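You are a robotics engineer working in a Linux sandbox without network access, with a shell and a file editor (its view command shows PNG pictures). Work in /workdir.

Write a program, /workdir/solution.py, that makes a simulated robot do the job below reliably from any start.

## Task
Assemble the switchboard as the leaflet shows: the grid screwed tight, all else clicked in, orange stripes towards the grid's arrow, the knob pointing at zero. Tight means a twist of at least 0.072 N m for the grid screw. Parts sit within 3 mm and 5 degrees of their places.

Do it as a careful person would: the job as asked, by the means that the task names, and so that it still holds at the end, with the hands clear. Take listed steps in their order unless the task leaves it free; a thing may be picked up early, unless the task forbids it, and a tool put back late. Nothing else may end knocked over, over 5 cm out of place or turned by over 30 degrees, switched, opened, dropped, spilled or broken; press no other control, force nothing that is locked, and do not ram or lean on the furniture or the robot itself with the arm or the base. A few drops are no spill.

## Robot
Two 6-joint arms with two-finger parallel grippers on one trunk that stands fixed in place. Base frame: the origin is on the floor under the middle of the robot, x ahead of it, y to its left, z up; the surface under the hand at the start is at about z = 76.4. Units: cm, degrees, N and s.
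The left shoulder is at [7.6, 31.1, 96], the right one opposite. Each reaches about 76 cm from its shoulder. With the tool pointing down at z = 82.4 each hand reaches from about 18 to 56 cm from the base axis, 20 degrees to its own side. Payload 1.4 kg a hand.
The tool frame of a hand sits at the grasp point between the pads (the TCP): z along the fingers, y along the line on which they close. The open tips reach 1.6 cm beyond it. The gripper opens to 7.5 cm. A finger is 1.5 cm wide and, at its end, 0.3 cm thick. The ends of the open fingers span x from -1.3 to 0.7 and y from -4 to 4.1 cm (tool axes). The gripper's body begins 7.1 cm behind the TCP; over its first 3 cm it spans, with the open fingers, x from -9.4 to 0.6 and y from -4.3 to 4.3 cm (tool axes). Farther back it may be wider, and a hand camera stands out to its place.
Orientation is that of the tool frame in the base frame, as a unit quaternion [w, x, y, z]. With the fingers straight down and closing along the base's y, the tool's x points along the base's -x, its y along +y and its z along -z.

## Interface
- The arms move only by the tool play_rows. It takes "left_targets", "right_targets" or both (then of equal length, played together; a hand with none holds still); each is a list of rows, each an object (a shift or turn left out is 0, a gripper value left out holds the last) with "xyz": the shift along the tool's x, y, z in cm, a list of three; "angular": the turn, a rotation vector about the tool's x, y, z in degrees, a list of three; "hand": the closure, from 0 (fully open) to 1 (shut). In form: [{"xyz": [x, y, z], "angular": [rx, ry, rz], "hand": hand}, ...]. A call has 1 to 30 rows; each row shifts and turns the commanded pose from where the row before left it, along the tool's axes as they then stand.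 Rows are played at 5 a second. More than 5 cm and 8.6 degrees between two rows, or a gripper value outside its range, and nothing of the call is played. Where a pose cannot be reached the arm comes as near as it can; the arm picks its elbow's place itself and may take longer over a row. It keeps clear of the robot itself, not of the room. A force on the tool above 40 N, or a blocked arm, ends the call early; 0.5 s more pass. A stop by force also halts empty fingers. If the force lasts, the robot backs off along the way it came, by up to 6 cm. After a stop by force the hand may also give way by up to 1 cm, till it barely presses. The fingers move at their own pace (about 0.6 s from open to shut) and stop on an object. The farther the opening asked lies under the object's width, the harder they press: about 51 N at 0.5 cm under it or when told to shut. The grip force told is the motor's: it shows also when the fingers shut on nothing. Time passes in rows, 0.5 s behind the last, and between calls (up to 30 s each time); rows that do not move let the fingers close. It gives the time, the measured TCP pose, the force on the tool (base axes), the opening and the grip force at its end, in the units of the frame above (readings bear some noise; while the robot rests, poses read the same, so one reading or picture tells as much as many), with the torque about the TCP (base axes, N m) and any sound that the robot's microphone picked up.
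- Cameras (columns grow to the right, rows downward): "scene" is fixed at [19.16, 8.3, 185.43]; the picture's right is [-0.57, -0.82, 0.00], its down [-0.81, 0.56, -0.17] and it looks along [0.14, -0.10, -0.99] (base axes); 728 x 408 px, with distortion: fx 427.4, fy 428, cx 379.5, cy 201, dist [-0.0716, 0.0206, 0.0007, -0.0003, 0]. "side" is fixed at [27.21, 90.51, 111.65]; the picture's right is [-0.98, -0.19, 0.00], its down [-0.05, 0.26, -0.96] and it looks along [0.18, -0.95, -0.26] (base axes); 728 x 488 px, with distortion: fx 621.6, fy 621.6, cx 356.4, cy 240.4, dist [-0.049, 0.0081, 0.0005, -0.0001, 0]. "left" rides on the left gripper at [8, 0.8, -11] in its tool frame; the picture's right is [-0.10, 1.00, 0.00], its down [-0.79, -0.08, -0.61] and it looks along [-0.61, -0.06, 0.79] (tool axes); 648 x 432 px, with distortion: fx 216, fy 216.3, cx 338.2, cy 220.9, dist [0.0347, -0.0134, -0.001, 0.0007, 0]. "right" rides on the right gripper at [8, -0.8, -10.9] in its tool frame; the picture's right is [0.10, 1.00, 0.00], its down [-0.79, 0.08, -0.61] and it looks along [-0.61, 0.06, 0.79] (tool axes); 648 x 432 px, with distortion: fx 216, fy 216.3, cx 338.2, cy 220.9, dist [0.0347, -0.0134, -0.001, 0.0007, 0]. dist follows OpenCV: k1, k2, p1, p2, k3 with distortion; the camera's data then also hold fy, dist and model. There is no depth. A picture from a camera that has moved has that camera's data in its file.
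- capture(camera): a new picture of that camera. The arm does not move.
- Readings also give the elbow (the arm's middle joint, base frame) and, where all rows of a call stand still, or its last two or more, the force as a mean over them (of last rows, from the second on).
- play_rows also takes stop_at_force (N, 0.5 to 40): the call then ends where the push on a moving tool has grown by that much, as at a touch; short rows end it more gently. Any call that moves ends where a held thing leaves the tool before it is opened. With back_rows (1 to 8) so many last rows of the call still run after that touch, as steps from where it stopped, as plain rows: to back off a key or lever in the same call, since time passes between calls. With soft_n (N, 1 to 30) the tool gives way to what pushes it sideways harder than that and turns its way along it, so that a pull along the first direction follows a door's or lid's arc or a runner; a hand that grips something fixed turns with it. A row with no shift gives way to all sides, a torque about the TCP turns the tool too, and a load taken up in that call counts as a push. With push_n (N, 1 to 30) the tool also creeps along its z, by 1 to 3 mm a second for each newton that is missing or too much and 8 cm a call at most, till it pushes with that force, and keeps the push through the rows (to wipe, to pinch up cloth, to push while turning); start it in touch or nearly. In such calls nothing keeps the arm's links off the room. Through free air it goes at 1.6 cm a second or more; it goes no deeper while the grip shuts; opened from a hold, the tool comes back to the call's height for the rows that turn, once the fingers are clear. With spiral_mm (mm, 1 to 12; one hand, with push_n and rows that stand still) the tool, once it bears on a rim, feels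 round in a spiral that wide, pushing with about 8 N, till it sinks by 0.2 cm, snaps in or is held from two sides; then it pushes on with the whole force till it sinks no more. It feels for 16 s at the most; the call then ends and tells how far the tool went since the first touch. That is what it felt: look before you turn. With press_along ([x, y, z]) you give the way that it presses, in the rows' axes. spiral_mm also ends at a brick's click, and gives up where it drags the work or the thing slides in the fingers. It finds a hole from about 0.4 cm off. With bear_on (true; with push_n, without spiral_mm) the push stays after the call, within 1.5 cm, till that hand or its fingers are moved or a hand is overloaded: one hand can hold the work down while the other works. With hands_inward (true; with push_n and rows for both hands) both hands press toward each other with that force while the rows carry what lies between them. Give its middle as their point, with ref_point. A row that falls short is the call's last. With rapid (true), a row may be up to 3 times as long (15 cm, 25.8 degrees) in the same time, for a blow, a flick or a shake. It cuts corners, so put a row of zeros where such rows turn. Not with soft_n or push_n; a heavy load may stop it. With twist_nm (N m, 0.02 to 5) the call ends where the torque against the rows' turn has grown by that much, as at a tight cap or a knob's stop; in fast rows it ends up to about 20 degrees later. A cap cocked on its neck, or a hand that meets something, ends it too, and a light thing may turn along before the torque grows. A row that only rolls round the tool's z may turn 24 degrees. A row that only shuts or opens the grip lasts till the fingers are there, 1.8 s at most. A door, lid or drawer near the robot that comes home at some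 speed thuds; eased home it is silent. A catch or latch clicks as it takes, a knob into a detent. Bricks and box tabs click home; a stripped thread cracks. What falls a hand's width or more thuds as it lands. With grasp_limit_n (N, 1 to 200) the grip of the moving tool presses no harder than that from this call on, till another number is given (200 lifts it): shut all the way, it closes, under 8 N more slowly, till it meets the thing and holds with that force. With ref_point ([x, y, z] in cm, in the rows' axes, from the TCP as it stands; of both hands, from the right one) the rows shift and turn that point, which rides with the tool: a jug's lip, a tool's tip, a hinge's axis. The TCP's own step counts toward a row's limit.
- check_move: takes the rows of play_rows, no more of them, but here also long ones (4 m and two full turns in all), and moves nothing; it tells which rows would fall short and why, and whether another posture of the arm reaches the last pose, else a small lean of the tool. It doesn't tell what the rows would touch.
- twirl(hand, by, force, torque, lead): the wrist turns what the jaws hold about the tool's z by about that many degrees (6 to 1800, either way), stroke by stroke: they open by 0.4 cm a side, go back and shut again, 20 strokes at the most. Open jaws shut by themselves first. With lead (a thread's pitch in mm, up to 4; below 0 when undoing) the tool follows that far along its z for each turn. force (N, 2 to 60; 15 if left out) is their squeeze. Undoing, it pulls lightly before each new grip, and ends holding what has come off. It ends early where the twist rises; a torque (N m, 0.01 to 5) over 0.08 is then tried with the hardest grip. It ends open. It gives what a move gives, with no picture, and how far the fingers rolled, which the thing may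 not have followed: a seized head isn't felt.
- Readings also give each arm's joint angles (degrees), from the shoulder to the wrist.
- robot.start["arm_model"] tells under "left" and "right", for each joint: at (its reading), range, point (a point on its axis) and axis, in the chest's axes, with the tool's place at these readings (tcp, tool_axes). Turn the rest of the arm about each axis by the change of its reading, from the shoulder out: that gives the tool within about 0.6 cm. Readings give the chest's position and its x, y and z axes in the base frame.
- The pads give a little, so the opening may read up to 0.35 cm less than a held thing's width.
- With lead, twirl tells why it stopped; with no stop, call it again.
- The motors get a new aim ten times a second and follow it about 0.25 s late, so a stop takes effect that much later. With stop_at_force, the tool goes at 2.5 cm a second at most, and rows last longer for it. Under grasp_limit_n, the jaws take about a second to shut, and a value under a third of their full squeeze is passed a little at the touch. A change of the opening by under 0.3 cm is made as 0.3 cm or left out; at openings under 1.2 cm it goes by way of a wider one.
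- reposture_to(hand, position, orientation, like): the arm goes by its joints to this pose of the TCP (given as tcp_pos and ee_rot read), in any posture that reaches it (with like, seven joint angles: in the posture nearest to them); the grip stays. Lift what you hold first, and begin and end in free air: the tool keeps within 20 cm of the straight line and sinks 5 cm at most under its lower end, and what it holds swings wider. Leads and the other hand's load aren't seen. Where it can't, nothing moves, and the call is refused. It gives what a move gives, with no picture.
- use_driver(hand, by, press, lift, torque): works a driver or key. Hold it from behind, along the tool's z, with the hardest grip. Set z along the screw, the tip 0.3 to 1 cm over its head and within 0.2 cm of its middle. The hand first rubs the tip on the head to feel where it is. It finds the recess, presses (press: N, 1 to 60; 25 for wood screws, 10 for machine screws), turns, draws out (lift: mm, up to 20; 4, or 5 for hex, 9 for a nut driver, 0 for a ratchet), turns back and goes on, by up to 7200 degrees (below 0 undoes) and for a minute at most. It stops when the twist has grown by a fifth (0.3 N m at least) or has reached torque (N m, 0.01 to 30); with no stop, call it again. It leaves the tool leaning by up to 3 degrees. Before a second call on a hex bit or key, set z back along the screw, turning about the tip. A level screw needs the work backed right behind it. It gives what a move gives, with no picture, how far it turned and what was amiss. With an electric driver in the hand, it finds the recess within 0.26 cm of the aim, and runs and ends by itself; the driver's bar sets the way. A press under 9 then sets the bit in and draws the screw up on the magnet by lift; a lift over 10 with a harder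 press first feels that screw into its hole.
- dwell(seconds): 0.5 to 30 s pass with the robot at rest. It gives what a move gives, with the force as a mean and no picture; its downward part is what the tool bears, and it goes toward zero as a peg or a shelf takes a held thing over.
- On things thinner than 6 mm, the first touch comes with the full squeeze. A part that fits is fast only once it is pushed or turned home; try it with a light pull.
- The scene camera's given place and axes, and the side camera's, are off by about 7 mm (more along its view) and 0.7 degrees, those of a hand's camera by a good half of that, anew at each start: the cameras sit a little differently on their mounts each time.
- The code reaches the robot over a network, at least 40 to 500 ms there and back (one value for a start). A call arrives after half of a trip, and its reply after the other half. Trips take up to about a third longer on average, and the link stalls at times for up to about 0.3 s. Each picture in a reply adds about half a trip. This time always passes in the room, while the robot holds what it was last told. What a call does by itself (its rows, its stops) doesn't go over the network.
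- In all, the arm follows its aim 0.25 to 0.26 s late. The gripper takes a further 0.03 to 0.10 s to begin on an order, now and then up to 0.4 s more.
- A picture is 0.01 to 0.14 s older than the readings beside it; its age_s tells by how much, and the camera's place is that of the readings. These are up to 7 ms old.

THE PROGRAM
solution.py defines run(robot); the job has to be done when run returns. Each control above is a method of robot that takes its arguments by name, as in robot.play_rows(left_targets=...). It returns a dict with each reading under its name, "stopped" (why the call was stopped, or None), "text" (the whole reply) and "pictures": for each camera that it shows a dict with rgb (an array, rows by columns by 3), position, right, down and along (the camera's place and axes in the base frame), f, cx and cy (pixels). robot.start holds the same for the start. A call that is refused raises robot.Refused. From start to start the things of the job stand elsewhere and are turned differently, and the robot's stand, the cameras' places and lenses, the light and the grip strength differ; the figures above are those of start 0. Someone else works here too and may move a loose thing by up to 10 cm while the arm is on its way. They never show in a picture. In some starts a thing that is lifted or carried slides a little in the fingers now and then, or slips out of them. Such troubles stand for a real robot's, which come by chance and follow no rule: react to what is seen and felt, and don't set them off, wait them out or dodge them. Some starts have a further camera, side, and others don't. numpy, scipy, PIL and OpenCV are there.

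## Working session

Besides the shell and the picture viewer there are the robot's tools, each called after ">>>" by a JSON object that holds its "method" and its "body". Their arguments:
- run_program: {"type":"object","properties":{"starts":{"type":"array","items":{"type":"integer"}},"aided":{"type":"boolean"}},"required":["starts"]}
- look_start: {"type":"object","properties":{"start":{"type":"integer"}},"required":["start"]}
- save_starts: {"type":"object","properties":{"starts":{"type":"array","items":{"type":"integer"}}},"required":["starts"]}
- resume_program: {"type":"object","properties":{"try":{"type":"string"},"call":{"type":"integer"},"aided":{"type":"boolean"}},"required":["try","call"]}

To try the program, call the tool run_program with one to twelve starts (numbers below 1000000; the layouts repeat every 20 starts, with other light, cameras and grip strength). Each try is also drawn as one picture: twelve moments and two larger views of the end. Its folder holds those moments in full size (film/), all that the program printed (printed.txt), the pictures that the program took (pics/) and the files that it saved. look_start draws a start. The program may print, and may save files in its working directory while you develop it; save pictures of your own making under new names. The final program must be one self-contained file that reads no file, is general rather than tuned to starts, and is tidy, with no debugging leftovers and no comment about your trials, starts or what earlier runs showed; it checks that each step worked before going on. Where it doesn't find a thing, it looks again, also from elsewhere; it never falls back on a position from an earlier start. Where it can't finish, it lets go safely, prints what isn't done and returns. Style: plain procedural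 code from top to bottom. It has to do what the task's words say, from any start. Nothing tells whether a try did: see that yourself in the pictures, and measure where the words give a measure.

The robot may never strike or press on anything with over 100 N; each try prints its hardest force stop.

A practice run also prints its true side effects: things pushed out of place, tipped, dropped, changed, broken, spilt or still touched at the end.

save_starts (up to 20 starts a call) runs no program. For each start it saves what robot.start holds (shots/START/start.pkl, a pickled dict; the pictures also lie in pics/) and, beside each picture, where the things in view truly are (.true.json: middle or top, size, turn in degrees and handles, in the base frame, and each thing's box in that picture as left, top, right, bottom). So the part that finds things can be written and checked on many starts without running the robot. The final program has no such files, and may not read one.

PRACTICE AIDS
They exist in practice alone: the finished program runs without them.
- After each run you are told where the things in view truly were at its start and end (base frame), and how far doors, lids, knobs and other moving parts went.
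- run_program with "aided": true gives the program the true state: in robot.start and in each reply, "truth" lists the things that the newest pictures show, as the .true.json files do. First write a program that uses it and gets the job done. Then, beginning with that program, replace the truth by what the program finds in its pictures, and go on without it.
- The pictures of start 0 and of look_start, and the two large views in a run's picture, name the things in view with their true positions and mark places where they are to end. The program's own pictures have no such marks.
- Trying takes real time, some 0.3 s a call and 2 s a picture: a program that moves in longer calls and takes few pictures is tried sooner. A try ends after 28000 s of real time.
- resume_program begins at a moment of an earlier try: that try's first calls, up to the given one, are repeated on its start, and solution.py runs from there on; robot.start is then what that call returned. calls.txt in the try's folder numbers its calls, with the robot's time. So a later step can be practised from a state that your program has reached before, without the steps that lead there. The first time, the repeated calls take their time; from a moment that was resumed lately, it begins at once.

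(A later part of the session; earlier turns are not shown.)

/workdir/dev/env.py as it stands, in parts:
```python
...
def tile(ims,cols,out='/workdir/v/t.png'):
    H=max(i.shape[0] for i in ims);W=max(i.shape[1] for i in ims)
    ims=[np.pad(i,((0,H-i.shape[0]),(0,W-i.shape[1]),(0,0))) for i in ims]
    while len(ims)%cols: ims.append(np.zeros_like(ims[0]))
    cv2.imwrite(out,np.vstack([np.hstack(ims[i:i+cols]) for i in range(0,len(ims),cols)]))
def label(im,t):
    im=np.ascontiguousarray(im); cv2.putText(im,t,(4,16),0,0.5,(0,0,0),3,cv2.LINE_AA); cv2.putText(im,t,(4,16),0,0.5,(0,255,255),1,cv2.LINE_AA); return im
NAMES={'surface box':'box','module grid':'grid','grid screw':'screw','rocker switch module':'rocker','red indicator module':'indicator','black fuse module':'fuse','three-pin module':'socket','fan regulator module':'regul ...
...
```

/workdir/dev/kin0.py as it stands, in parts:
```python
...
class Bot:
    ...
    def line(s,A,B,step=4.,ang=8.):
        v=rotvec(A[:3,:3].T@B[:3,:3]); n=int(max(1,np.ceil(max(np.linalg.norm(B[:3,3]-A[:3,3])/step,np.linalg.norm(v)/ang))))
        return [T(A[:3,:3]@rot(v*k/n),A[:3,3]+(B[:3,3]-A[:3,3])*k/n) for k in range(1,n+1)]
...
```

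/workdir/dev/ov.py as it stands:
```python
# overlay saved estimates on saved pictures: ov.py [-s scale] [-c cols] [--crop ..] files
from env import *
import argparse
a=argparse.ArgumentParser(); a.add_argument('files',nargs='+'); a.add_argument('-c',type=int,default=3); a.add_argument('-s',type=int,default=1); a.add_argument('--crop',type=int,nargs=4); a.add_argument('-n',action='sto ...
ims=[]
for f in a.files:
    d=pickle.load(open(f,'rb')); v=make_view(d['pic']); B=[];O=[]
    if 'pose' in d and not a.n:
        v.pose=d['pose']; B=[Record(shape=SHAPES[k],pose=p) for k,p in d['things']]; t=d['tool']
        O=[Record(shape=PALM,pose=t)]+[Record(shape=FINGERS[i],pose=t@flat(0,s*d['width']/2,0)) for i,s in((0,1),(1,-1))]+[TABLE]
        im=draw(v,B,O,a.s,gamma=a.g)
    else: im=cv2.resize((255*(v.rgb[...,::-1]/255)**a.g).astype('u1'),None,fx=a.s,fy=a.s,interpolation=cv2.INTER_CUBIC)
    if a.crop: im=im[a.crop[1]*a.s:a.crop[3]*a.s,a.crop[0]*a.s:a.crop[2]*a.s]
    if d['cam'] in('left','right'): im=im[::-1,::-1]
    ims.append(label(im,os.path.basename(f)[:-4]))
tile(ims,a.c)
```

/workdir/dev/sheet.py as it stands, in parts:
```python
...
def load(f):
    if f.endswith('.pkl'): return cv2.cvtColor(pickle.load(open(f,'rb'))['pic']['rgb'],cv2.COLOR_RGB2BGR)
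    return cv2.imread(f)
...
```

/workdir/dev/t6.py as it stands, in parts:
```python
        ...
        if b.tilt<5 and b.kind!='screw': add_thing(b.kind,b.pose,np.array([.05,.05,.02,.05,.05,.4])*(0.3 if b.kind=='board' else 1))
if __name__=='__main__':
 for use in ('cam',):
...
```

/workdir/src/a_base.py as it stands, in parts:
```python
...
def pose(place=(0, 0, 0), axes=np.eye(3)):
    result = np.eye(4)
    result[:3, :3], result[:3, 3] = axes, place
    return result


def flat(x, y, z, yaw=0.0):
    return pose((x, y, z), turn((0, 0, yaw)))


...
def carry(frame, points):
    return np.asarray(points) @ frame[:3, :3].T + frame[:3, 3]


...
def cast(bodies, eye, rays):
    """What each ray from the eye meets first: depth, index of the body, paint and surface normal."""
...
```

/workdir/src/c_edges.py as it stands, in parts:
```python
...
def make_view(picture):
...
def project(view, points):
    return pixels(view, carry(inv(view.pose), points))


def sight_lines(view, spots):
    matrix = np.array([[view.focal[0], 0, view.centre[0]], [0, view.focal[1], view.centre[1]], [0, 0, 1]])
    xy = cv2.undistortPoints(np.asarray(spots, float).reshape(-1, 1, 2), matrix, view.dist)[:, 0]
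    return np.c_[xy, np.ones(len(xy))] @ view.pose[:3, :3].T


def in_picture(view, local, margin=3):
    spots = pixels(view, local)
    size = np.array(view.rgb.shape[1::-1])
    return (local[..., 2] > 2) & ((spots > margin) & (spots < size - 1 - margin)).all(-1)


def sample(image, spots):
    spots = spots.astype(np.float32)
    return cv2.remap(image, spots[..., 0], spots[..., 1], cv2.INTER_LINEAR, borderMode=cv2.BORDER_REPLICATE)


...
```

>>> {"method": "run_program", "body": {"starts": [0,2,4,5,8,9,10,15,16], "aided": true}}

```text
start 0: the program ran to its end; ended at 62 s after 54 calls; force stops 0; side effects: none; picture: runs/016_start0/film.png
truly, at the start (base frame, cm): surface box middle [44.5, 7.0, 79.1], turned -90.0 degrees; module grid middle [58.0, 31.5, 78.8], turned -90.0 degrees; grid screw middle [63.5, 2.2, 78.1], turned -90.0 degrees; grid screw middle [63.5, -2.2, 78.1], turned -90.0 degrees; rocker switch module middle [43.0, 22.0, 79.0], turned -90.0 degrees; rocker switch module middle [43.0, 27.8, 79.0], turned -90.0 degrees; rocker switch module middle [43.0, 33.6, 79.0], turned -90.0 degrees; rocker switch module middle [43.0, 39.4, 79.0], turned -90.0 degrees; red indicator module middle [32.1, -28.2, 78.3], turned 180.0 degrees; black fuse module middle [38.6, -22.4, 78.5], turned -3.0 degrees; three-pin module middle [28.7, -17.8, 77.8], turned 57.0 degrees; fan regulator module middle [46.2, -22.0, 79.1], turned -90.0 degrees; regulator knob middle [46.6, -14.4, 78.1], turned -170.0 degrees; face plate middle [58.5, -18.5, 78.7], turned -90.0 degrees; yellow t-shirt middle [37.6, -57.8, 77.5], its own corners (two of the hem, then the upper outer ends) [[48.6, -55.0, 77.7], [48.5, -62.5, 77.2], [40.6, -64.4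, 77.3], [40.6, -51.4, 77.5]], the middle of its top edge [48.8, -57.3, 77.3], 29% lying open; right tool box catch middle [63.8, -57.7, 89.6], turned to 0.0 degrees (shut 0.0, open 100.0)
truly, at the end (base frame, cm): surface box middle [44.5, 7.0, 79.1], turned -90.0 degrees; module grid middle [58.0, 31.5, 78.8], turned -90.0 degrees; grid screw middle [63.5, 2.2, 78.1], turned -90.0 degrees; grid screw middle [63.5, -2.2, 78.1], turned -90.0 degrees; rocker switch module middle [43.0, 22.0, 79.0], turned -90.0 degrees; rocker switch module middle [43.0, 27.8, 79.0], turned -90.0 degrees; rocker switch module middle [43.0, 33.6, 79.0], turned -90.0 degrees; rocker switch module middle [43.0, 39.4, 79.0], turned -90.0 degrees; red indicator module middle [32.1, -28.2, 78.3], turned 180.0 degrees; black fuse module middle [38.6, -22.4, 78.5], turned -3.0 degrees; three-pin module middle [28.7, -17.8, 77.8], turned 57.0 degrees; fan regulator module middle [46.2, -22.0, 79.1], turned -90.0 degrees; regulator knob middle [46.6, -14.4, 78.1], turned -170.0 degrees; face plate middle [58.5, -18.5, 78.7], turned -90.0 degrees; switchboard kit board middle [50.0, 7.0, 77.2], turned -90.0 degrees; cross screwdriver middle [57.5, 6.9, 78.8], turned -90.0 degrees
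truly, parts that move: right tool box catch turns from 0 (shut) to 100 (open) degrees: 0 at the start, 0 to 0 on the way, 0 at the end

start 2: the program ran to its end; ended at 65 s after 54 calls; force stops 0; side effects: none; picture: runs/016_start2/film.png
truly, at the start (base frame, cm): surface box middle [44.0, -11.6, 79.1], turned -89.0 degrees; module grid middle [57.0, 13.2, 78.8], turned -89.0 degrees; grid screw middle [63.1, -16.0, 78.1], turned -89.0 degrees; grid screw middle [63.2, -20.4, 78.1], turned -89.0 degrees; rocker switch module middle [42.2, 3.4, 79.0], turned -89.0 degrees; rocker switch module middle [42.1, 9.2, 79.0], turned -89.0 degrees; rocker switch module middle [42.0, 15.0, 79.0], turned -89.0 degrees; rocker switch module middle [41.8, 20.8, 79.0], turned -89.0 degrees; red indicator module middle [32.9, -29.2, 78.5], turned 148.0 degrees; black fuse module middle [45.7, -42.1, 78.5], turned 67.0 degrees; three-pin module middle [42.9, -35.2, 78.7], turned -45.0 degrees; fan regulator module middle [31.6, -46.0, 78.8], turned 164.0 degrees; regulator knob middle [40.8, -28.3, 78.1], turned 78.0 degrees; face plate middle [58.5, -36.8, 78.7], turned -89.0 degrees; switchboard kit board middle [49.5, -11.5, 77.2], turned -89.0 degrees; cross screwdriver middle [57.0, -11.4, 78.8], turned -88.0 degrees
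truly, at the end (base frame, cm): surface box middle [44.0, -11.6, 79.1], turned -89.0 degrees; module grid middle [57.0, 13.2, 78.8], turned -89.0 degrees; grid screw middle [63.1, -16.0, 78.1], turned -89.0 degrees; grid screw middle [63.2, -20.4, 78.1], turned -89.0 degrees; rocker switch module middle [42.2, 3.4, 79.0], turned -89.0 degrees; rocker switch module middle [42.1, 9.2, 79.0], turned -89.0 degrees; rocker switch module middle [42.0, 15.0, 79.0], turned -89.0 degrees; rocker switch module middle [41.8, 20.8, 79.0], turned -89.0 degrees; red indicator module middle [32.9, -29.2, 78.5], turned 148.0 degrees; black fuse module middle [45.7, -42.1, 78.5], turned 67.0 degrees; three-pin module middle [42.9, -35.2, 78.7], turned -45.0 degrees; fan regulator module middle [31.6, -46.0, 78.8], turned 164.0 degrees; regulator knob middle [40.8, -28.3, 78.1], turned 78.0 degrees; face plate middle [58.5, -36.8, 78.7], turned -89.0 degrees; switchboard kit board middle [49.5, -11.5, 77.2], turned -89.0 degrees; cross screwdriver middle [57.0, -11.4, 78.8], turned -88.0 degrees

start 4: the program ran to its end; ended at 61 s after 54 calls; force stops 0; side effects: none; picture: runs/016_start4/film.png
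truly, at the start (base frame, cm): surface box middle [34.8, 7.4, 79.1], turned -90.0 degrees; module grid middle [48.1, 32.0, 78.8], turned -90.0 degrees; grid screw middle [53.9, 2.7, 78.1], turned -90.0 degrees; grid screw middle [53.9, -1.7, 78.1], turned -90.0 degrees; rocker switch module middle [33.2, 22.3, 79.0], turned -90.0 degrees; rocker switch module middle [33.2, 28.1, 79.0], turned -90.0 degrees; rocker switch module middle [33.1, 33.9, 79.0], turned -90.0 degrees; rocker switch module middle [33.1, 39.7, 79.0], turned -90.0 degrees; red indicator module middle [19.9, -7.5, 77.6], turned 25.0 degrees; black fuse module middle [19.6, -15.1, 77.6], turned -155.0 degrees; three-pin module middle [18.4, -24.4, 77.8], turned 91.0 degrees; fan regulator module middle [36.8, -21.6, 79.1], turned -90.0 degrees; regulator knob middle [26.0, -15.6, 78.1], turned 100.0 degrees; face plate middle [49.1, -18.0, 78.7], turned -90.0 degrees; switchboard kit board middle [40.3, 7.4, 77.2], turned -90.0 degrees; cross screwdriver middle [47.8, 7.4, 78.8], turned -89.0 degrees
truly, at the end (base frame, cm): surface box middle [34.8, 7.4, 79.1], turned -90.0 degrees; module grid middle [48.1, 32.0, 78.8], turned -90.0 degrees; grid screw middle [53.9, 2.7, 78.1], turned -90.0 degrees; grid screw middle [53.9, -1.7, 78.1], turned -90.0 degrees; rocker switch module middle [33.2, 22.3, 79.0], turned -90.0 degrees; rocker switch module middle [33.2, 28.1, 79.0], turned -90.0 degrees; rocker switch module middle [33.1, 33.9, 79.0], turned -90.0 degrees; rocker switch module middle [33.1, 39.7, 79.0], turned -90.0 degrees; red indicator module middle [19.9, -7.5, 77.6], turned 25.0 degrees; black fuse module middle [19.6, -15.1, 77.6], turned -155.0 degrees; three-pin module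 middle [18.4, -24.4, 77.8], turned 91.0 degrees; fan regulator module middle [36.8, -21.6, 79.1], turned -90.0 degrees; regulator knob middle [26.0, -15.6, 78.1], turned 100.0 degrees; face plate middle [49.1, -18.0, 78.7], turned -90.0 degrees; switchboard kit board middle [40.3, 7.4, 77.2], turned -90.0 degrees; cross screwdriver middle [47.8, 7.4, 78.8], turned -89.0 degrees
truly, parts that move: right tool box catch turns from 0 (shut) to 100 (open) degrees: 0 at the start, 0 to 0 on the way, 0 at the end

start 5: the program ran to its end; ended at 82 s after 54 calls; force stops 0; side effects: none; picture: runs/016_start5/film.png
truly, at the start (base frame, cm): surface box middle [39.5, -13.0, 79.1], turned -90.0 degrees; module grid middle [53.0, 11.5, 78.8], turned -90.0 degrees; grid screw middle [58.7, -14.8, 77.6], turned -9.0 degrees; grid screw middle [58.5, -22.2, 78.1], turned -90.0 degrees; rocker switch module middle [38.0, 2.0, 79.0], turned -90.0 degrees; rocker switch module middle [38.0, 7.8, 79.0], turned -90.0 degrees; rocker switch module middle [38.0, 13.6, 79.0], turned -90.0 degrees; rocker switch module middle [38.0, 19.4, 79.0], turned -90.0 degrees; red indicator module middle [25.9, -28.3, 78.0], turned 166.0 degrees; black fuse module middle [26.1, -43.2, 77.6], turned 167.0 degrees; three-pin module middle [33.5, -42.0, 78.7], turned -90.0 degrees; fan regulator module middle [41.2, -42.0, 79.1], turned -90.0 degrees; regulator knob middle [41.8, -27.3, 78.1], turned 19.0 degrees; face plate middle [53.5, -38.5, 78.7], turned -90.0 degrees; switchboard kit board middle [45.0, -13.0, 77.2], turned -90.0 degrees; cross screwdriver middle [52.5, -13.1, 78.8], turned -90.0 degrees
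truly, at the end (base frame, cm): surface box middle [39.5, -13.0, 79.1], turned -90.0 degrees; module grid middle [53.0, 11.5, 78.8], turned -90.0 degrees; grid screw middle [58.7, -14.8, 77.6], turned -9.0 degrees; grid screw middle [58.5, -22.2, 78.1], turned -90.0 degrees; rocker switch module middle [38.0, 2.0, 79.0], turned -90.0 degrees; rocker switch module middle [38.0, 7.8, 79.0], turned -90.0 degrees; rocker switch module middle [38.0, 13.6, 79.0], turned -90.0 degrees; rocker switch module middle [38.0, 19.4, 79.0], turned -90.0 degrees; red indicator module middle [25.9, -28.3, 78.0], turned 166.0 degrees; black fuse module middle [26.1, -43.2, 77.6], turned 167.0 degrees; three-pin module middle [33.5, -42.0, 78.7], turned -90.0 degrees; fan regulator module middle [41.2, -42.0, 79.1], turned -90.0 degrees; regulator knob middle [41.8, -27.3, 78.1], turned 19.0 degrees; face plate middle [53.5, -38.5, 78.7], turned -90.0 degrees; switchboard kit board middle [45.0, -13.0, 77.2], turned -90.0 degrees; cross screwdriver middle [52.5, -13.1, 78.8], turned -90.0 degrees

start 8: the program ran to its end; ended at 69 s after 54 calls; force stops 0; side effects: none; picture: runs/016_start8/film.png
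truly, at the start (base frame, cm): surface box middle [39.5, -13.0, 79.1], turned -90.0 degrees; module grid middle [53.0, 11.5, 78.8], turned -90.0 degrees; grid screw middle [63.0, -14.7, 77.2], turned -21.0 degrees; grid screw middle [63.8, -21.9, 77.1], turned 79.0 degrees; rocker switch module middle [38.0, 2.0, 79.0], turned -90.0 degrees; rocker switch module middle [38.0, 7.8, 79.0], turned -90.0 degrees; rocker switch module middle [38.0, 13.6, 79.0], turned -90.0 degrees; rocker switch module middle [38.0, 19.4, 79.0], turned -90.0 degrees; red indicator module middle [34.0, -33.6, 78.5], turned 139.0 degrees; black fuse module middle [34.1, -43.8, 78.5], turned -16.0 degrees; three-pin module middle [25.7, -40.1, 78.3], turned -59.0 degrees; fan regulator module middle [41.2, -42.0, 79.1], turned -90.0 degrees; regulator knob middle [40.1, -32.8, 78.1], turned 34.0 degrees; face plate middle [53.5, -38.5, 78.7], turned -90.0 degrees; switchboard kit board middle [45.0, -13.0, 77.2], turned -90.0 degrees; cross screwdriver middle [52.5, -13.1, 78.8], turned -90.0 degrees
truly, at the end (base frame, cm): surface box middle [39.5, -13.0, 79.1], turned -90.0 degrees; module grid middle [53.0, 11.5, 78.8], turned -90.0 degrees; grid screw middle [63.0, -14.7, 77.2], turned -21.0 degrees; grid screw middle [63.8, -21.9, 77.1], turned 79.0 degrees; rocker switch module middle [38.0, 2.0, 79.0], turned -90.0 degrees; rocker switch module middle [38.0, 7.8, 79.0], turned -90.0 degrees; rocker switch module middle [38.0, 13.6, 79.0], turned -90.0 degrees; rocker switch module middle [38.0, 19.4, 79.0], turned -90.0 degrees; red indicator module middle [34.0, -33.6, 78.5], turned 139.0 degrees; black fuse module middle [34.1, -43.8, 78.5], turned -16.0 degrees; three-pin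 module middle [24.2, -40.7, 77.8], turned -52.0 degrees; fan regulator module middle [41.2, -42.0, 79.1], turned -90.0 degrees; regulator knob middle [40.1, -32.8, 78.1], turned 34.0 degrees; face plate middle [53.5, -38.5, 78.7], turned -90.0 degrees; switchboard kit board middle [45.0, -13.0, 77.2], turned -90.0 degrees; cross screwdriver middle [52.5, -13.1, 78.8], turned -90.0 degrees

start 9: the program ran to its end; ended at 63 s after 54 calls; force stops 0; side effects: none; picture: runs/016_start9/film.png
truly, at the start (base frame, cm): surface box middle [44.5, 2.0, 79.1], turned -90.0 degrees; module grid middle [58.0, 26.5, 78.8], turned -90.0 degrees; grid screw middle [67.3, -4.6, 77.2], turned -45.0 degrees; grid screw middle [63.5, -7.2, 78.1], turned -90.0 degrees; rocker switch module middle [43.0, 17.0, 79.0], turned -90.0 degrees; rocker switch module middle [43.0, 22.8, 79.0], turned -90.0 degrees; rocker switch module middle [43.0, 28.6, 79.0], turned -90.0 degrees; rocker switch module middle [43.0, 34.4, 79.0], turned -90.0 degrees; red indicator module middle [37.1, -23.6, 78.5], turned 84.0 degrees; black fuse module middle [31.2, -29.7, 78.2], turned -180.0 degrees; three-pin module middle [30.0, -20.2, 77.8], turned -80.0 degrees; fan regulator module middle [45.6, -24.6, 79.1], turned 81.0 degrees; regulator knob middle [39.8, -13.9, 78.1], turned -154.0 degrees; face plate middle [58.5, -23.5, 78.7], turned -90.0 degrees; switchboard kit board middle [50.0, 2.0, 77.2], turned -90.0 degrees; cross screwdriver middle [57.5, 1.9, 78.8], turned -90.0 degrees
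truly, at the end (base frame, cm): surface box middle [44.5, 2.0, 79.1], turned -90.0 degrees; module grid middle [58.0, 26.5, 78.8], turned -90.0 degrees; grid screw middle [67.3, -4.6, 77.2], turned -45.0 degrees; grid screw middle [63.5, -7.2, 78.1], turned -90.0 degrees; rocker switch module middle [43.0, 17.0, 79.0], turned -90.0 degrees; rocker switch module middle [43.0, 22.8, 79.0], turned -90.0 degrees; rocker switch module middle [43.0, 28.6, 79.0], turned -90.0 degrees; rocker switch module middle [43.0, 34.4, 79.0], turned -90.0 degrees; red indicator module middle [37.1, -23.6, 78.5], turned 84.0 degrees; black fuse module middle [31.2, -29.7, 78.2], turned -180.0 degrees; three-pin module middle [30.0, -20.2, 77.8], turned -80.0 degrees; fan regulator module middle [45.6, -24.6, 79.1], turned 81.0 degrees; regulator knob middle [39.8, -13.9, 78.1], turned -154.0 degrees; face plate middle [58.5, -23.5, 78.7], turned -90.0 degrees; switchboard kit board middle [50.0, 2.0, 77.2], turned -90.0 degrees; cross screwdriver middle [57.5, 1.9, 78.8], turned -90.0 degrees

start 10: the program ran to its end; ended at 74 s after 54 calls; force stops 0; side effects: none; picture: runs/016_start10/film.png
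truly, at the start (base frame, cm): surface box middle [39.5, -13.0, 79.1], turned -90.0 degrees; module grid middle [53.0, 11.5, 78.8], turned -90.0 degrees; grid screw middle [63.7, -19.5, 77.1], turned -1.0 degrees; grid screw middle [61.7, -26.9, 77.6], turned 37.0 degrees; rocker switch module middle [38.0, 2.0, 79.0], turned -90.0 degrees; rocker switch module middle [38.0, 7.8, 79.0], turned -90.0 degrees; rocker switch module middle [38.0, 13.6, 79.0], turned -90.0 degrees; rocker switch module middle [38.0, 19.4, 79.0], turned -90.0 degrees; red indicator module middle [29.8, -26.9, 78.5], turned 171.0 degrees; black fuse module middle [29.4, -35.1, 78.5], turned -56.0 degrees; three-pin module middle [32.6, -43.9, 78.7], turned -104.0 degrees; fan regulator module middle [41.2, -45.8, 79.1], turned -74.0 degrees; regulator knob middle [41.0, -30.5, 78.1], turned -90.0 degrees; face plate middle [53.5, -38.5, 78.7], turned -90.0 degrees; switchboard kit board middle [45.0, -13.0, 77.2], turned -90.0 degrees; cross screwdriver middle [52.5, -13.1, 78.8], turned -90.0 degrees
truly, at the end (base frame, cm): surface box middle [39.5, -13.0, 79.1], turned -90.0 degrees; module grid middle [53.0, 11.5, 78.8], turned -90.0 degrees; grid screw middle [63.7, -19.5, 77.1], turned -1.0 degrees; grid screw middle [61.7, -26.9, 77.6], turned 37.0 degrees; rocker switch module middle [38.0, 2.0, 79.0], turned -90.0 degrees; rocker switch module middle [38.0, 7.8, 79.0], turned -90.0 degrees; rocker switch module middle [38.0, 13.6, 79.0], turned -90.0 degrees; rocker switch module middle [38.0, 19.4, 79.0], turned -90.0 degrees; red indicator module middle [29.8, -26.9, 78.5], turned 171.0 degrees; black fuse module middle [29.4, -35.1, 78.5], turned -56.0 degrees; three-pin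 module middle [32.6, -43.9, 78.7], turned -104.0 degrees; fan regulator module middle [41.2, -45.8, 79.1], turned -74.0 degrees; regulator knob middle [41.0, -30.5, 78.1], turned -90.0 degrees; face plate middle [53.5, -38.5, 78.7], turned -90.0 degrees; switchboard kit board middle [45.0, -13.0, 77.2], turned -90.0 degrees; cross screwdriver middle [52.5, -13.1, 78.8], turned -90.0 degrees

start 15: the program ran to its end; ended at 64 s after 54 calls; force stops 0; side effects: none; picture: runs/016_start15/film.png
truly, at the start (base frame, cm): surface box middle [49.5, -13.0, 79.1], turned -90.0 degrees; module grid middle [63.0, 11.5, 78.8], turned -90.0 degrees; grid screw middle [71.7, -17.4, 77.6], turned 55.0 degrees; grid screw middle [67.9, -26.5, 77.6], turned -89.0 degrees; rocker switch module middle [48.0, 2.0, 79.0], turned -90.0 degrees; rocker switch module middle [48.0, 7.8, 79.0], turned -90.0 degrees; rocker switch module middle [48.0, 13.6, 79.0], turned -90.0 degrees; rocker switch module middle [48.0, 19.4, 79.0], turned -90.0 degrees; red indicator module middle [38.7, -43.7, 78.5], turned 179.0 degrees; black fuse module middle [49.9, -37.2, 78.5], turned 76.0 degrees; three-pin module middle [34.8, -33.0, 77.8], turned 2.0 degrees; fan regulator module middle [50.6, -45.1, 79.1], turned 78.0 degrees; regulator knob middle [51.2, -28.4, 78.1], turned -115.0 degrees; face plate middle [63.5, -38.5, 78.7], turned -90.0 degrees; switchboard kit board middle [55.0, -13.0, 77.2], turned -90.0 degrees; cross screwdriver middle [62.5, -13.1, 78.8], turned -90.0 degrees
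truly, at the end (base frame, cm): surface box middle [49.5, -13.0, 79.1], turned -90.0 degrees; module grid middle [63.0, 11.5, 78.8], turned -90.0 degrees; grid screw middle [71.7, -17.4, 77.6], turned 55.0 degrees; grid screw middle [67.9, -26.5, 77.6], turned -89.0 degrees; rocker switch module middle [48.0, 2.0, 79.0], turned -90.0 degrees; rocker switch module middle [48.0, 7.8, 79.0], turned -90.0 degrees; rocker switch module middle [48.0, 13.6, 79.0], turned -90.0 degrees; rocker switch module middle [48.0, 19.4, 79.0], turned -90.0 degrees; red indicator module middle [38.7, -43.7, 78.5], turned 179.0 degrees; black fuse module middle [49.9, -37.2, 78.5], turned 76.0 degrees; three-pin module middle [34.8, -33.0, 77.8], turned 2.0 degrees; fan regulator module middle [50.6, -45.1, 79.1], turned 78.0 degrees; regulator knob middle [51.2, -28.4, 78.1], turned -115.0 degrees; face plate middle [63.5, -38.5, 78.7], turned -90.0 degrees; switchboard kit board middle [55.0, -13.0, 77.2], turned -90.0 degrees; cross screwdriver middle [62.5, -13.1, 78.8], turned -90.0 degrees

start 16: the program ran to its end; ended at 56 s after 54 calls; force stops 0; side effects: sb fuse is still touched; picture: runs/016_start16/film.png
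truly, at the start (base frame, cm): surface box middle [33.0, -11.7, 79.1], turned -87.0 degrees; module grid middle [45.1, 13.5, 78.8], turned -87.0 degrees; grid screw middle [55.8, -21.6, 77.6], turned 64.0 degrees; grid screw middle [52.2, -24.1, 77.6], turned -132.0 degrees; rocker switch module middle [30.6, 3.2, 79.0], turned -87.0 degrees; rocker switch module middle [30.3, 8.9, 79.0], turned -87.0 degrees; rocker switch module middle [30.0, 14.7, 79.0], turned -87.0 degrees; rocker switch module middle [29.7, 20.5, 79.0], turned -87.0 degrees; red indicator module middle [20.7, -32.5, 78.1], turned -158.0 degrees; black fuse module middle [31.1, -28.0, 78.5], turned -1.0 degrees; three-pin module middle [24.1, -42.8, 78.7], turned 54.0 degrees; fan regulator module middle [36.3, -40.6, 79.1], turned -87.0 degrees; regulator knob middle [35.0, -33.8, 78.1], turned 3.0 degrees; face plate middle [48.4, -36.4, 78.7], turned -87.0 degrees; switchboard kit board middle [38.5, -11.4, 77.2], turned -87.0 degrees; cross screwdriver middle [46.0, -11.0, 78.8], turned -86.0 degrees
truly, at the end (base frame, cm): surface box middle [33.0, -11.7, 79.1], turned -87.0 degrees; module grid middle [45.1, 13.5, 78.8], turned -87.0 degrees; grid screw middle [55.8, -21.6, 77.6], turned 63.0 degrees; grid screw middle [52.2, -24.1, 77.6], turned -132.0 degrees; rocker switch module middle [30.6, 3.2, 79.0], turned -87.0 degrees; rocker switch module middle [30.3, 8.9, 79.0], turned -87.0 degrees; rocker switch module middle [30.0, 14.7, 79.0], turned -87.0 degrees; rocker switch module middle [29.7, 20.5, 79.0], turned -87.0 degrees; red indicator module middle [20.7, -32.5, 78.1], turned -158.0 degrees; black fuse module middle [36.1, -27.9, 78.5], turned -32.0 degrees; three-pin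 module middle [24.1, -42.8, 78.7], turned 54.0 degrees; fan regulator module middle [36.3, -40.6, 79.1], turned -87.0 degrees; regulator knob middle [35.0, -33.8, 78.1], turned 3.0 degrees; face plate middle [48.4, -36.4, 78.7], turned -87.0 degrees; switchboard kit board middle [38.5, -11.4, 77.2], turned -87.0 degrees; cross screwdriver middle [46.0, -11.0, 78.8], turned -86.0 degrees
```

```bash
cd /workdir
grep -h -E "said|stopped|False|no view" runs/016*/log.txt | cut -c1-200 | sort | uniq -c | sort -rn | head; grep -h mount runs/016*/log.txt | cut -c6-10 | tr '\n' ' '
```

```text
      1 0.72 False
      1     said: right hand out of reach, approached as far as the arm can: row 2 (row 2: the arm can't take that pose from this posture; short by 0.3 cm and 1.0 degrees)
 0.84  0.86  0.77  0.88  0.77  0.87  0.84  0.89  0.65  0.86  0.80  0.82  0.67  0.86  0.81  0.90  0.84  0.91 
```

```bash
cd /workdir/dev; python3 ov.py -n -c 2 ../runs/016_start4/{04,05}*.pkl ../runs/016_start10/{04,05}*.pkl; cp ../v/t.png ../v/a.png
cat > crops.py <<'E'
from env import *
kinds=sys.argv[1].split(','); R=int(sys.argv[2]); S=int(sys.argv[3]); cols=int(sys.argv[4]); which=sys.argv[5] if len(sys.argv)>5 else 'all'
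ims=[]
for d in sorted(glob.glob('/workdir/runs/01[56]_start*')):
    T=pickle.load(open(d+'/truth.pk','rb'))
    for k in kinds:
        fs=sorted(glob.glob(d+f'/*{k}.pkl')); tt=[t for t in T if NAMES.get(t['name'])==k]
        for i,f in enumerate(fs):
            if which=='second' and i%2==0: continue
            p=pickle.load(open(f,'rb')); v=make_view(p['pic']); v.pose=p['pose']; t=tt[i//2]
            c=project(v,np.array(t['centre'],float)); im=cv2.getRectSubPix(v.rgb,(2*R,2*R),tuple(map(float,c)))
            im=cv2.resize((255*(im[::-1,::-1,::-1]/255)**.8).astype('u1'),None,fx=S,fy=S,interpolation=cv2.INTER_CUBIC)
            ims.append(label(im,f"{d.split('start')[1]}:{t['tilt']}"))
tile(ims,cols)
E
python3 crops.py screw 20 4 8
```

```text
(no output)
```

View /workdir/v/a.png

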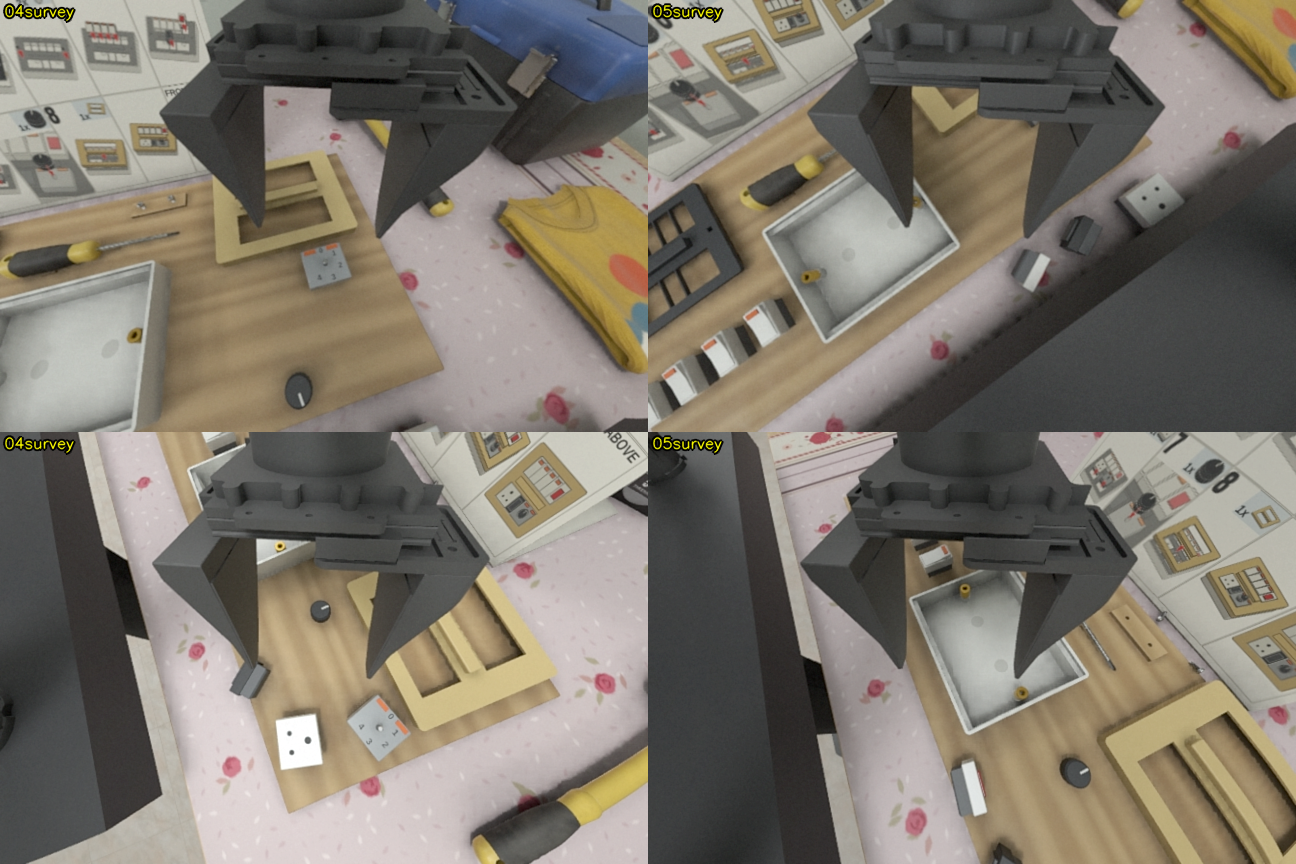

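View /workdir/v/t.png

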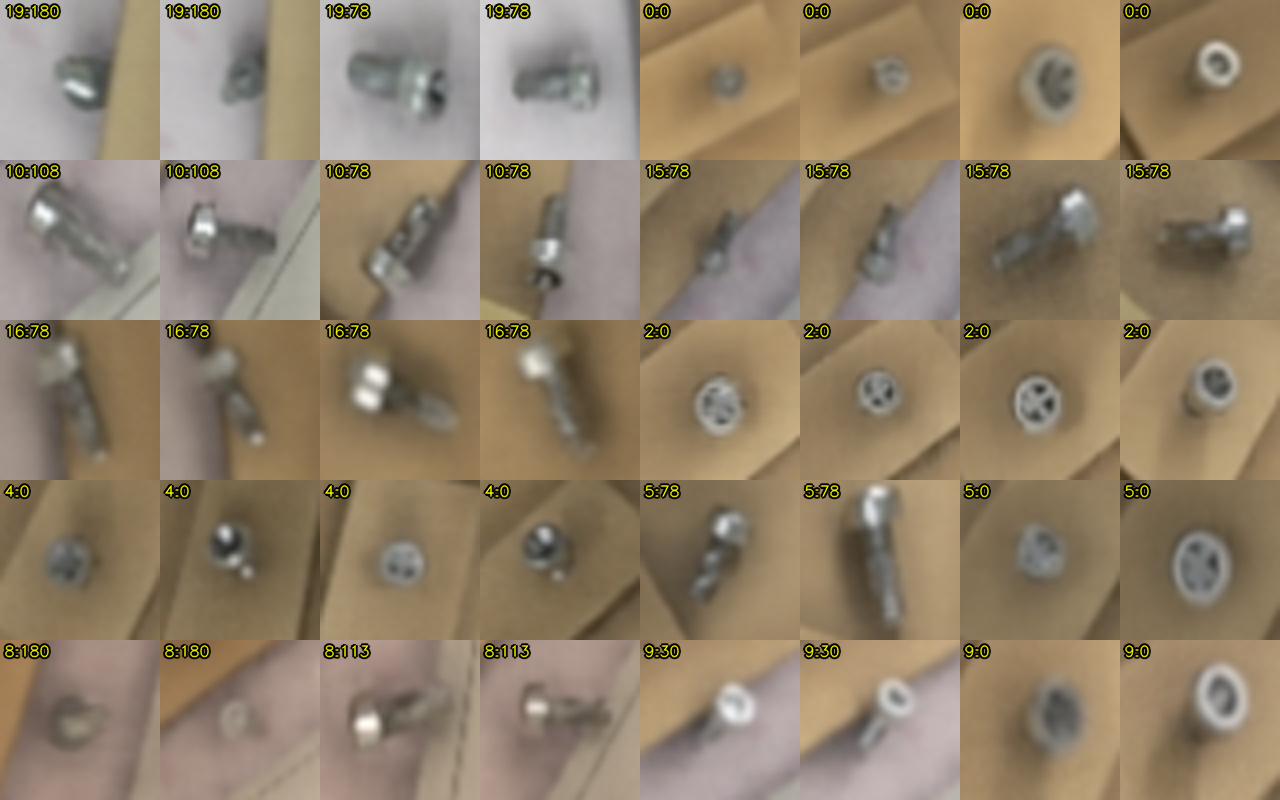

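```bash
cd /workdir/dev; cat > ds.py <<'E'
from env import *
np.set_printoptions(suppress=True,linewidth=190,precision=2)
RUNS=sorted(glob.glob('/workdir/runs/01[56]_start*'),key=lambda d:int(d.split('start')[1]))
def load(f):
    p=pickle.load(open(f,'rb')); v=make_view(p['pic']); v.name=os.path.basename(f)[:-4]; v.raw=p
    if 'pose' in p:
        v.pose=p['pose']; t=p['tool']; v.things=[Record(kind=k,shape=SHAPES[k],pose=q) for k,q in p['things']]
        v.grip=[Record(shape=PALM,pose=t)]+[Record(shape=FINGERS[i],pose=t@flat(0,s*p['width']/2,0)) for i,s in((0,1),(1,-1))]
    return v
E
cat > col.py <<'E'
from ds import *
M=np.array([[1/3,1/3,1/3],[1,-1,0],[0,1,-1]]); names=list(PAINTS); st={}
for d in RUNS:
    T=pickle.load(open(d+'/truth.pk','rb')); row=[]
    for f in sorted(glob.glob(d+'/[0-9]*.pkl'))[1::1]:
        v=load(f); g=np.mgrid[0:432:2,0:648:2][::-1].reshape(2,-1).T
        rays=sight_lines(v,g); board=[t for t in v.things if t.kind=='board'][0]
        B=v.grip+v.things+[TABLE,SHELF,Record(shape=SURROUNDINGS,pose=board.pose)]
        dep,wh,pa,no=cast(B,v.pose[:3,3],rays); c=(np.log(cv2.GaussianBlur(v.rgb,(0,0),.7)[::2,::2]+6)@M.T).reshape(-1,3)
        P=v.pose[:3,3]+rays*np.minimum(dep,200)[:,None]; pa[(dep>45)|(P[:,0]<board.pose[0,3]-25)]=PAINT['other']
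        key=(pa*2+(no[:,2]>.7)+100*(wh<3)).reshape(216,324).astype('f4'); pure=(cv2.erode(key,np.ones((3,3)))==cv2.dilate(key,np.ones((3,3)))).ravel(); key=key.ravel()
        med={k:np.median(c[pure&(key==k)],0) for k in np.unique(key) if (pure&(key==k)).sum()>12}
        w,cl=PAINT['wood']*2+1,1
        if w not in med or cl not in med: continue
        ref=(med[w]+med[cl])/2; row.append(ref)
        for k in med:
            x=c[pure&(key==k)]; st.setdefault(k,[]).append(np.r_[med[k]-ref,1.48*np.median(abs(x-med[k]),0)])
        for t in T:
            if NAMES.get(t['name'])=='screw' and 'screw' in f and t['tilt']>60:
                s=project(v,np.array(t['centre'],float)).round().astype(int)
                if 0<s[0]<647 and 0<s[1]<431 and norm(v.pose[:3,3]-t['centre'])<22: st.setdefault(PAINT['steel']*2+200,[]).append(np.r_[np.log(v.rgb[s[1]-1:s[1]+2,s[0]-1:s[0]+2].mean((0,1))+6)@M.T-ref,0,0,0])
    row=np.array(row); print(d[-8:],'ref L',row[0],row[2:].mean(0),'sd',row[2:].std(0))
for k in sorted(st):
    a=np.array(st[k]); print(f"{int(k)//100}{names[int(k%100)//2]:7}{'top ' if k%2 else 'side'} n={len(a):3}",np.median(a[:,:3],0),'sd between',1.48*np.median(abs(a[:,:3]-np.median(a[:,:3],0)),0),'within',np.median(a[:,3:],0))
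E
python3 col.py
```

```text
6_start0 ref L [4.75 0.13 0.22] [4.89 0.17 0.25] sd [0.09 0.   0.  ]
6_start2 ref L [5.06 0.14 0.16] [4.92 0.13 0.18] sd [0.04 0.   0.  ]
6_start4 ref L [4.78 0.11 0.14] [4.64 0.12 0.18] sd [0.1 0.  0. ]
6_start5 ref L [4.93 0.14 0.15] [4.83 0.12 0.15] sd [0.04 0.   0.  ]
6_start8 ref L [4.76 0.13 0.17] [4.93 0.23 0.26] sd [0.07 0.   0.  ]
6_start9 ref L [4.98 0.18 0.18] [4.87 0.14 0.16] sd [0.06 0.   0.  ]
_start10 ref L [5.14 0.1  0.16] [5.   0.12 0.17] sd [0.09 0.   0.  ]
_start15 ref L [4.93 0.1  0.11] [4.83 0.11 0.13] sd [0.06 0.   0.  ]
_start16 ref L [4.99 0.14 0.19] [4.88 0.15 0.23] sd [0.08 0.   0.01]
_start19 ref L [5.13 0.1  0.15] [4.88 0.07 0.16] sd [0.08 0.   0.  ]
0cloth  top  n=190 [ 0.2  -0.05 -0.16] sd between [0.06 0.   0.  ] within [0.12 0.01 0.01]
0wood   side n= 25 [-0.71  0.11  0.24] sd between [0.11 0.01 0.02] within [0.03 0.01 0.01]
0wood   top  n=190 [-0.2   0.05  0.16] sd between [0.06 0.   0.  ] within [0.16 0.02 0.02]
0white  side n=161 [-0.28 -0.07 -0.04] sd between [0.2  0.03 0.06] within [0.12 0.01 0.01]
0white  top  n=170 [ 0.31 -0.14 -0.13] sd between [0.13 0.   0.01] within [0.08 0.   0.01]
0grey   side n= 57 [-0.59 -0.07 -0.06] sd between [0.15 0.02 0.04] within [0.04 0.01 0.01]
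0grey   top  n=100 [ 0.06 -0.16 -0.17] sd between [0.11 0.01 0.01] within [0.04 0.   0.  ]
0slate  side n= 83 [-1.34 -0.06 -0.06] sd between [0.27 0.03 0.07] within [0.06 0.02 0.03]
0black  side n=126 [-1.27  0.    0.08] sd between [0.54 0.04 0.13] within [0.34 0.05 0.13]
0black  top  n=157 [-0.76 -0.15 -0.17] sd between [0.2  0.01 0.01] within [0.07 0.01 0.01]
0orange top  n= 35 [-0.32  0.56  0.47] sd between [0.11 0.06 0.2 ] within [0.02 0.01 0.04]
0gold   side n=141 [-0.59  0.07  0.33] sd between [0.16 0.01 0.02] within [0.1  0.01 0.02]
0gold   top  n=169 [ 0.1  -0.01  0.24] sd between [0.08 0.   0.01] within [0.04 0.   0.01]
0brass  side n= 28 [-0.55  0.12  0.9 ] sd between [0.09 0.01 0.04] within [0.11 0.01 0.04]
0brass  top  n=  5 [-0.67  0.12  0.89] sd between [0.24 0.01 0.01] within [0.04 0.01 0.04]
0steel  side n= 12 [-0.13  0.06  0.16] sd between [0.15 0.02 0.05] within [0.03 0.03 0.05]
0steel  top  n= 38 [-0.2  -0.    0.06] sd between [0.12 0.12 0.19] within [0.1  0.01 0.02]
0hole   top  n= 13 [-1.08 -0.14 -0.17] sd between [0.17 0.01 0.01] within [0.04 0.01 0.01]
0other  side n=190 [-0.02 -0.11 -0.1 ] sd between [0.4  0.01 0.01] within [0.34 0.02 0.02]
0other  top  n=185 [-0.11 -0.06 -0.11] sd between [0.44 0.01 0.02] within [0.35 0.03 0.04]
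1black  side n=190 [-1.01 -0.12 -0.12] sd between [0.12 0.01 0.02] within [0.34 0.04 0.04]
1black  top  n=190 [-0.71 -0.11 -0.12] sd between [0.3  0.02 0.02] within [0.55 0.04 0.04]
1other  side n=  5 [-1.11 -0.11 -0.13] sd between [0.07 0.01 0.  ] within [0.03 0.02 0.02]
1other  top  n= 59 [-0.11 -0.12 -0.1 ] sd between [0.42 0.05 0.04] within [0.19 0.02 0.02]
2steel  side n= 38 [-0.47 -0.1  -0.1 ] sd between [0.28 0.03 0.04] within [0. 0. 0.]
```

```bash
cd /workdir/dev; cat > rect2.py <<'E'
from ds import *
def rect(v,frame,x0,x1,y0,y1,z,s):
    X,Y=np.meshgrid(np.arange(x1,x0,-1/s),np.arange(y1,y0,-1/s),indexing='ij'); P=carry(frame,np.stack([X,Y,X*0+z],-1))
    im=sample(v.rgb,project(v,P)); im[~in_picture(v,carry(inv(v.pose),P),0)]=0; im=np.ascontiguousarray(im[...,::-1].astype('u1'))
    for x in range(int(np.ceil(x0)),int(x1)+1):
        r=int((x1-x)*s); cv2.line(im,(0,r),(12 if x%5 else 30,r),(255,0,0),1)
        if x%5==0: cv2.putText(im,str(x),(32,r+4),0,.4,(255,0,0),1)
    for y in range(int(np.ceil(y0)),int(y1)+1):
        c=int((y1-y)*s); cv2.line(im,(c,0),(c,6 if y%5 else 16),(255,0,0),1)
        if y%5==0: cv2.putText(im,str(y),(c-8,28),0,.4,(255,0,0),1)
    return im
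if __name__=='__main__':
    ims=[]
    for r,n,reg in((10,'06',(12,24,-30,5,-.9)),(8,'06',(12,24,-30,5,-.9)),(4,'03',(12,24,-5,30,-.9)),(0,'03',(12,24,-5,30,-.9)),(10,'05',(-33,-21,-35,0,-.9)),(15,'05',(-33,-21,-35,0,-.9)),(4,'04',(2,14,-20,15,1.5)),(2,'03',(2,14,-20,15,1.5))):
        v=load(glob.glob(f'/workdir/runs/016_start{r}/{n}*.pkl')[0]); b=[t for t in v.things if t.kind=='board'][0]
        ims.append(label(rect(v,b.pose,*reg,18),f'          {r}'))
    tile(ims,2)
E
python3 rect2.py
```

```text
(no output)
```

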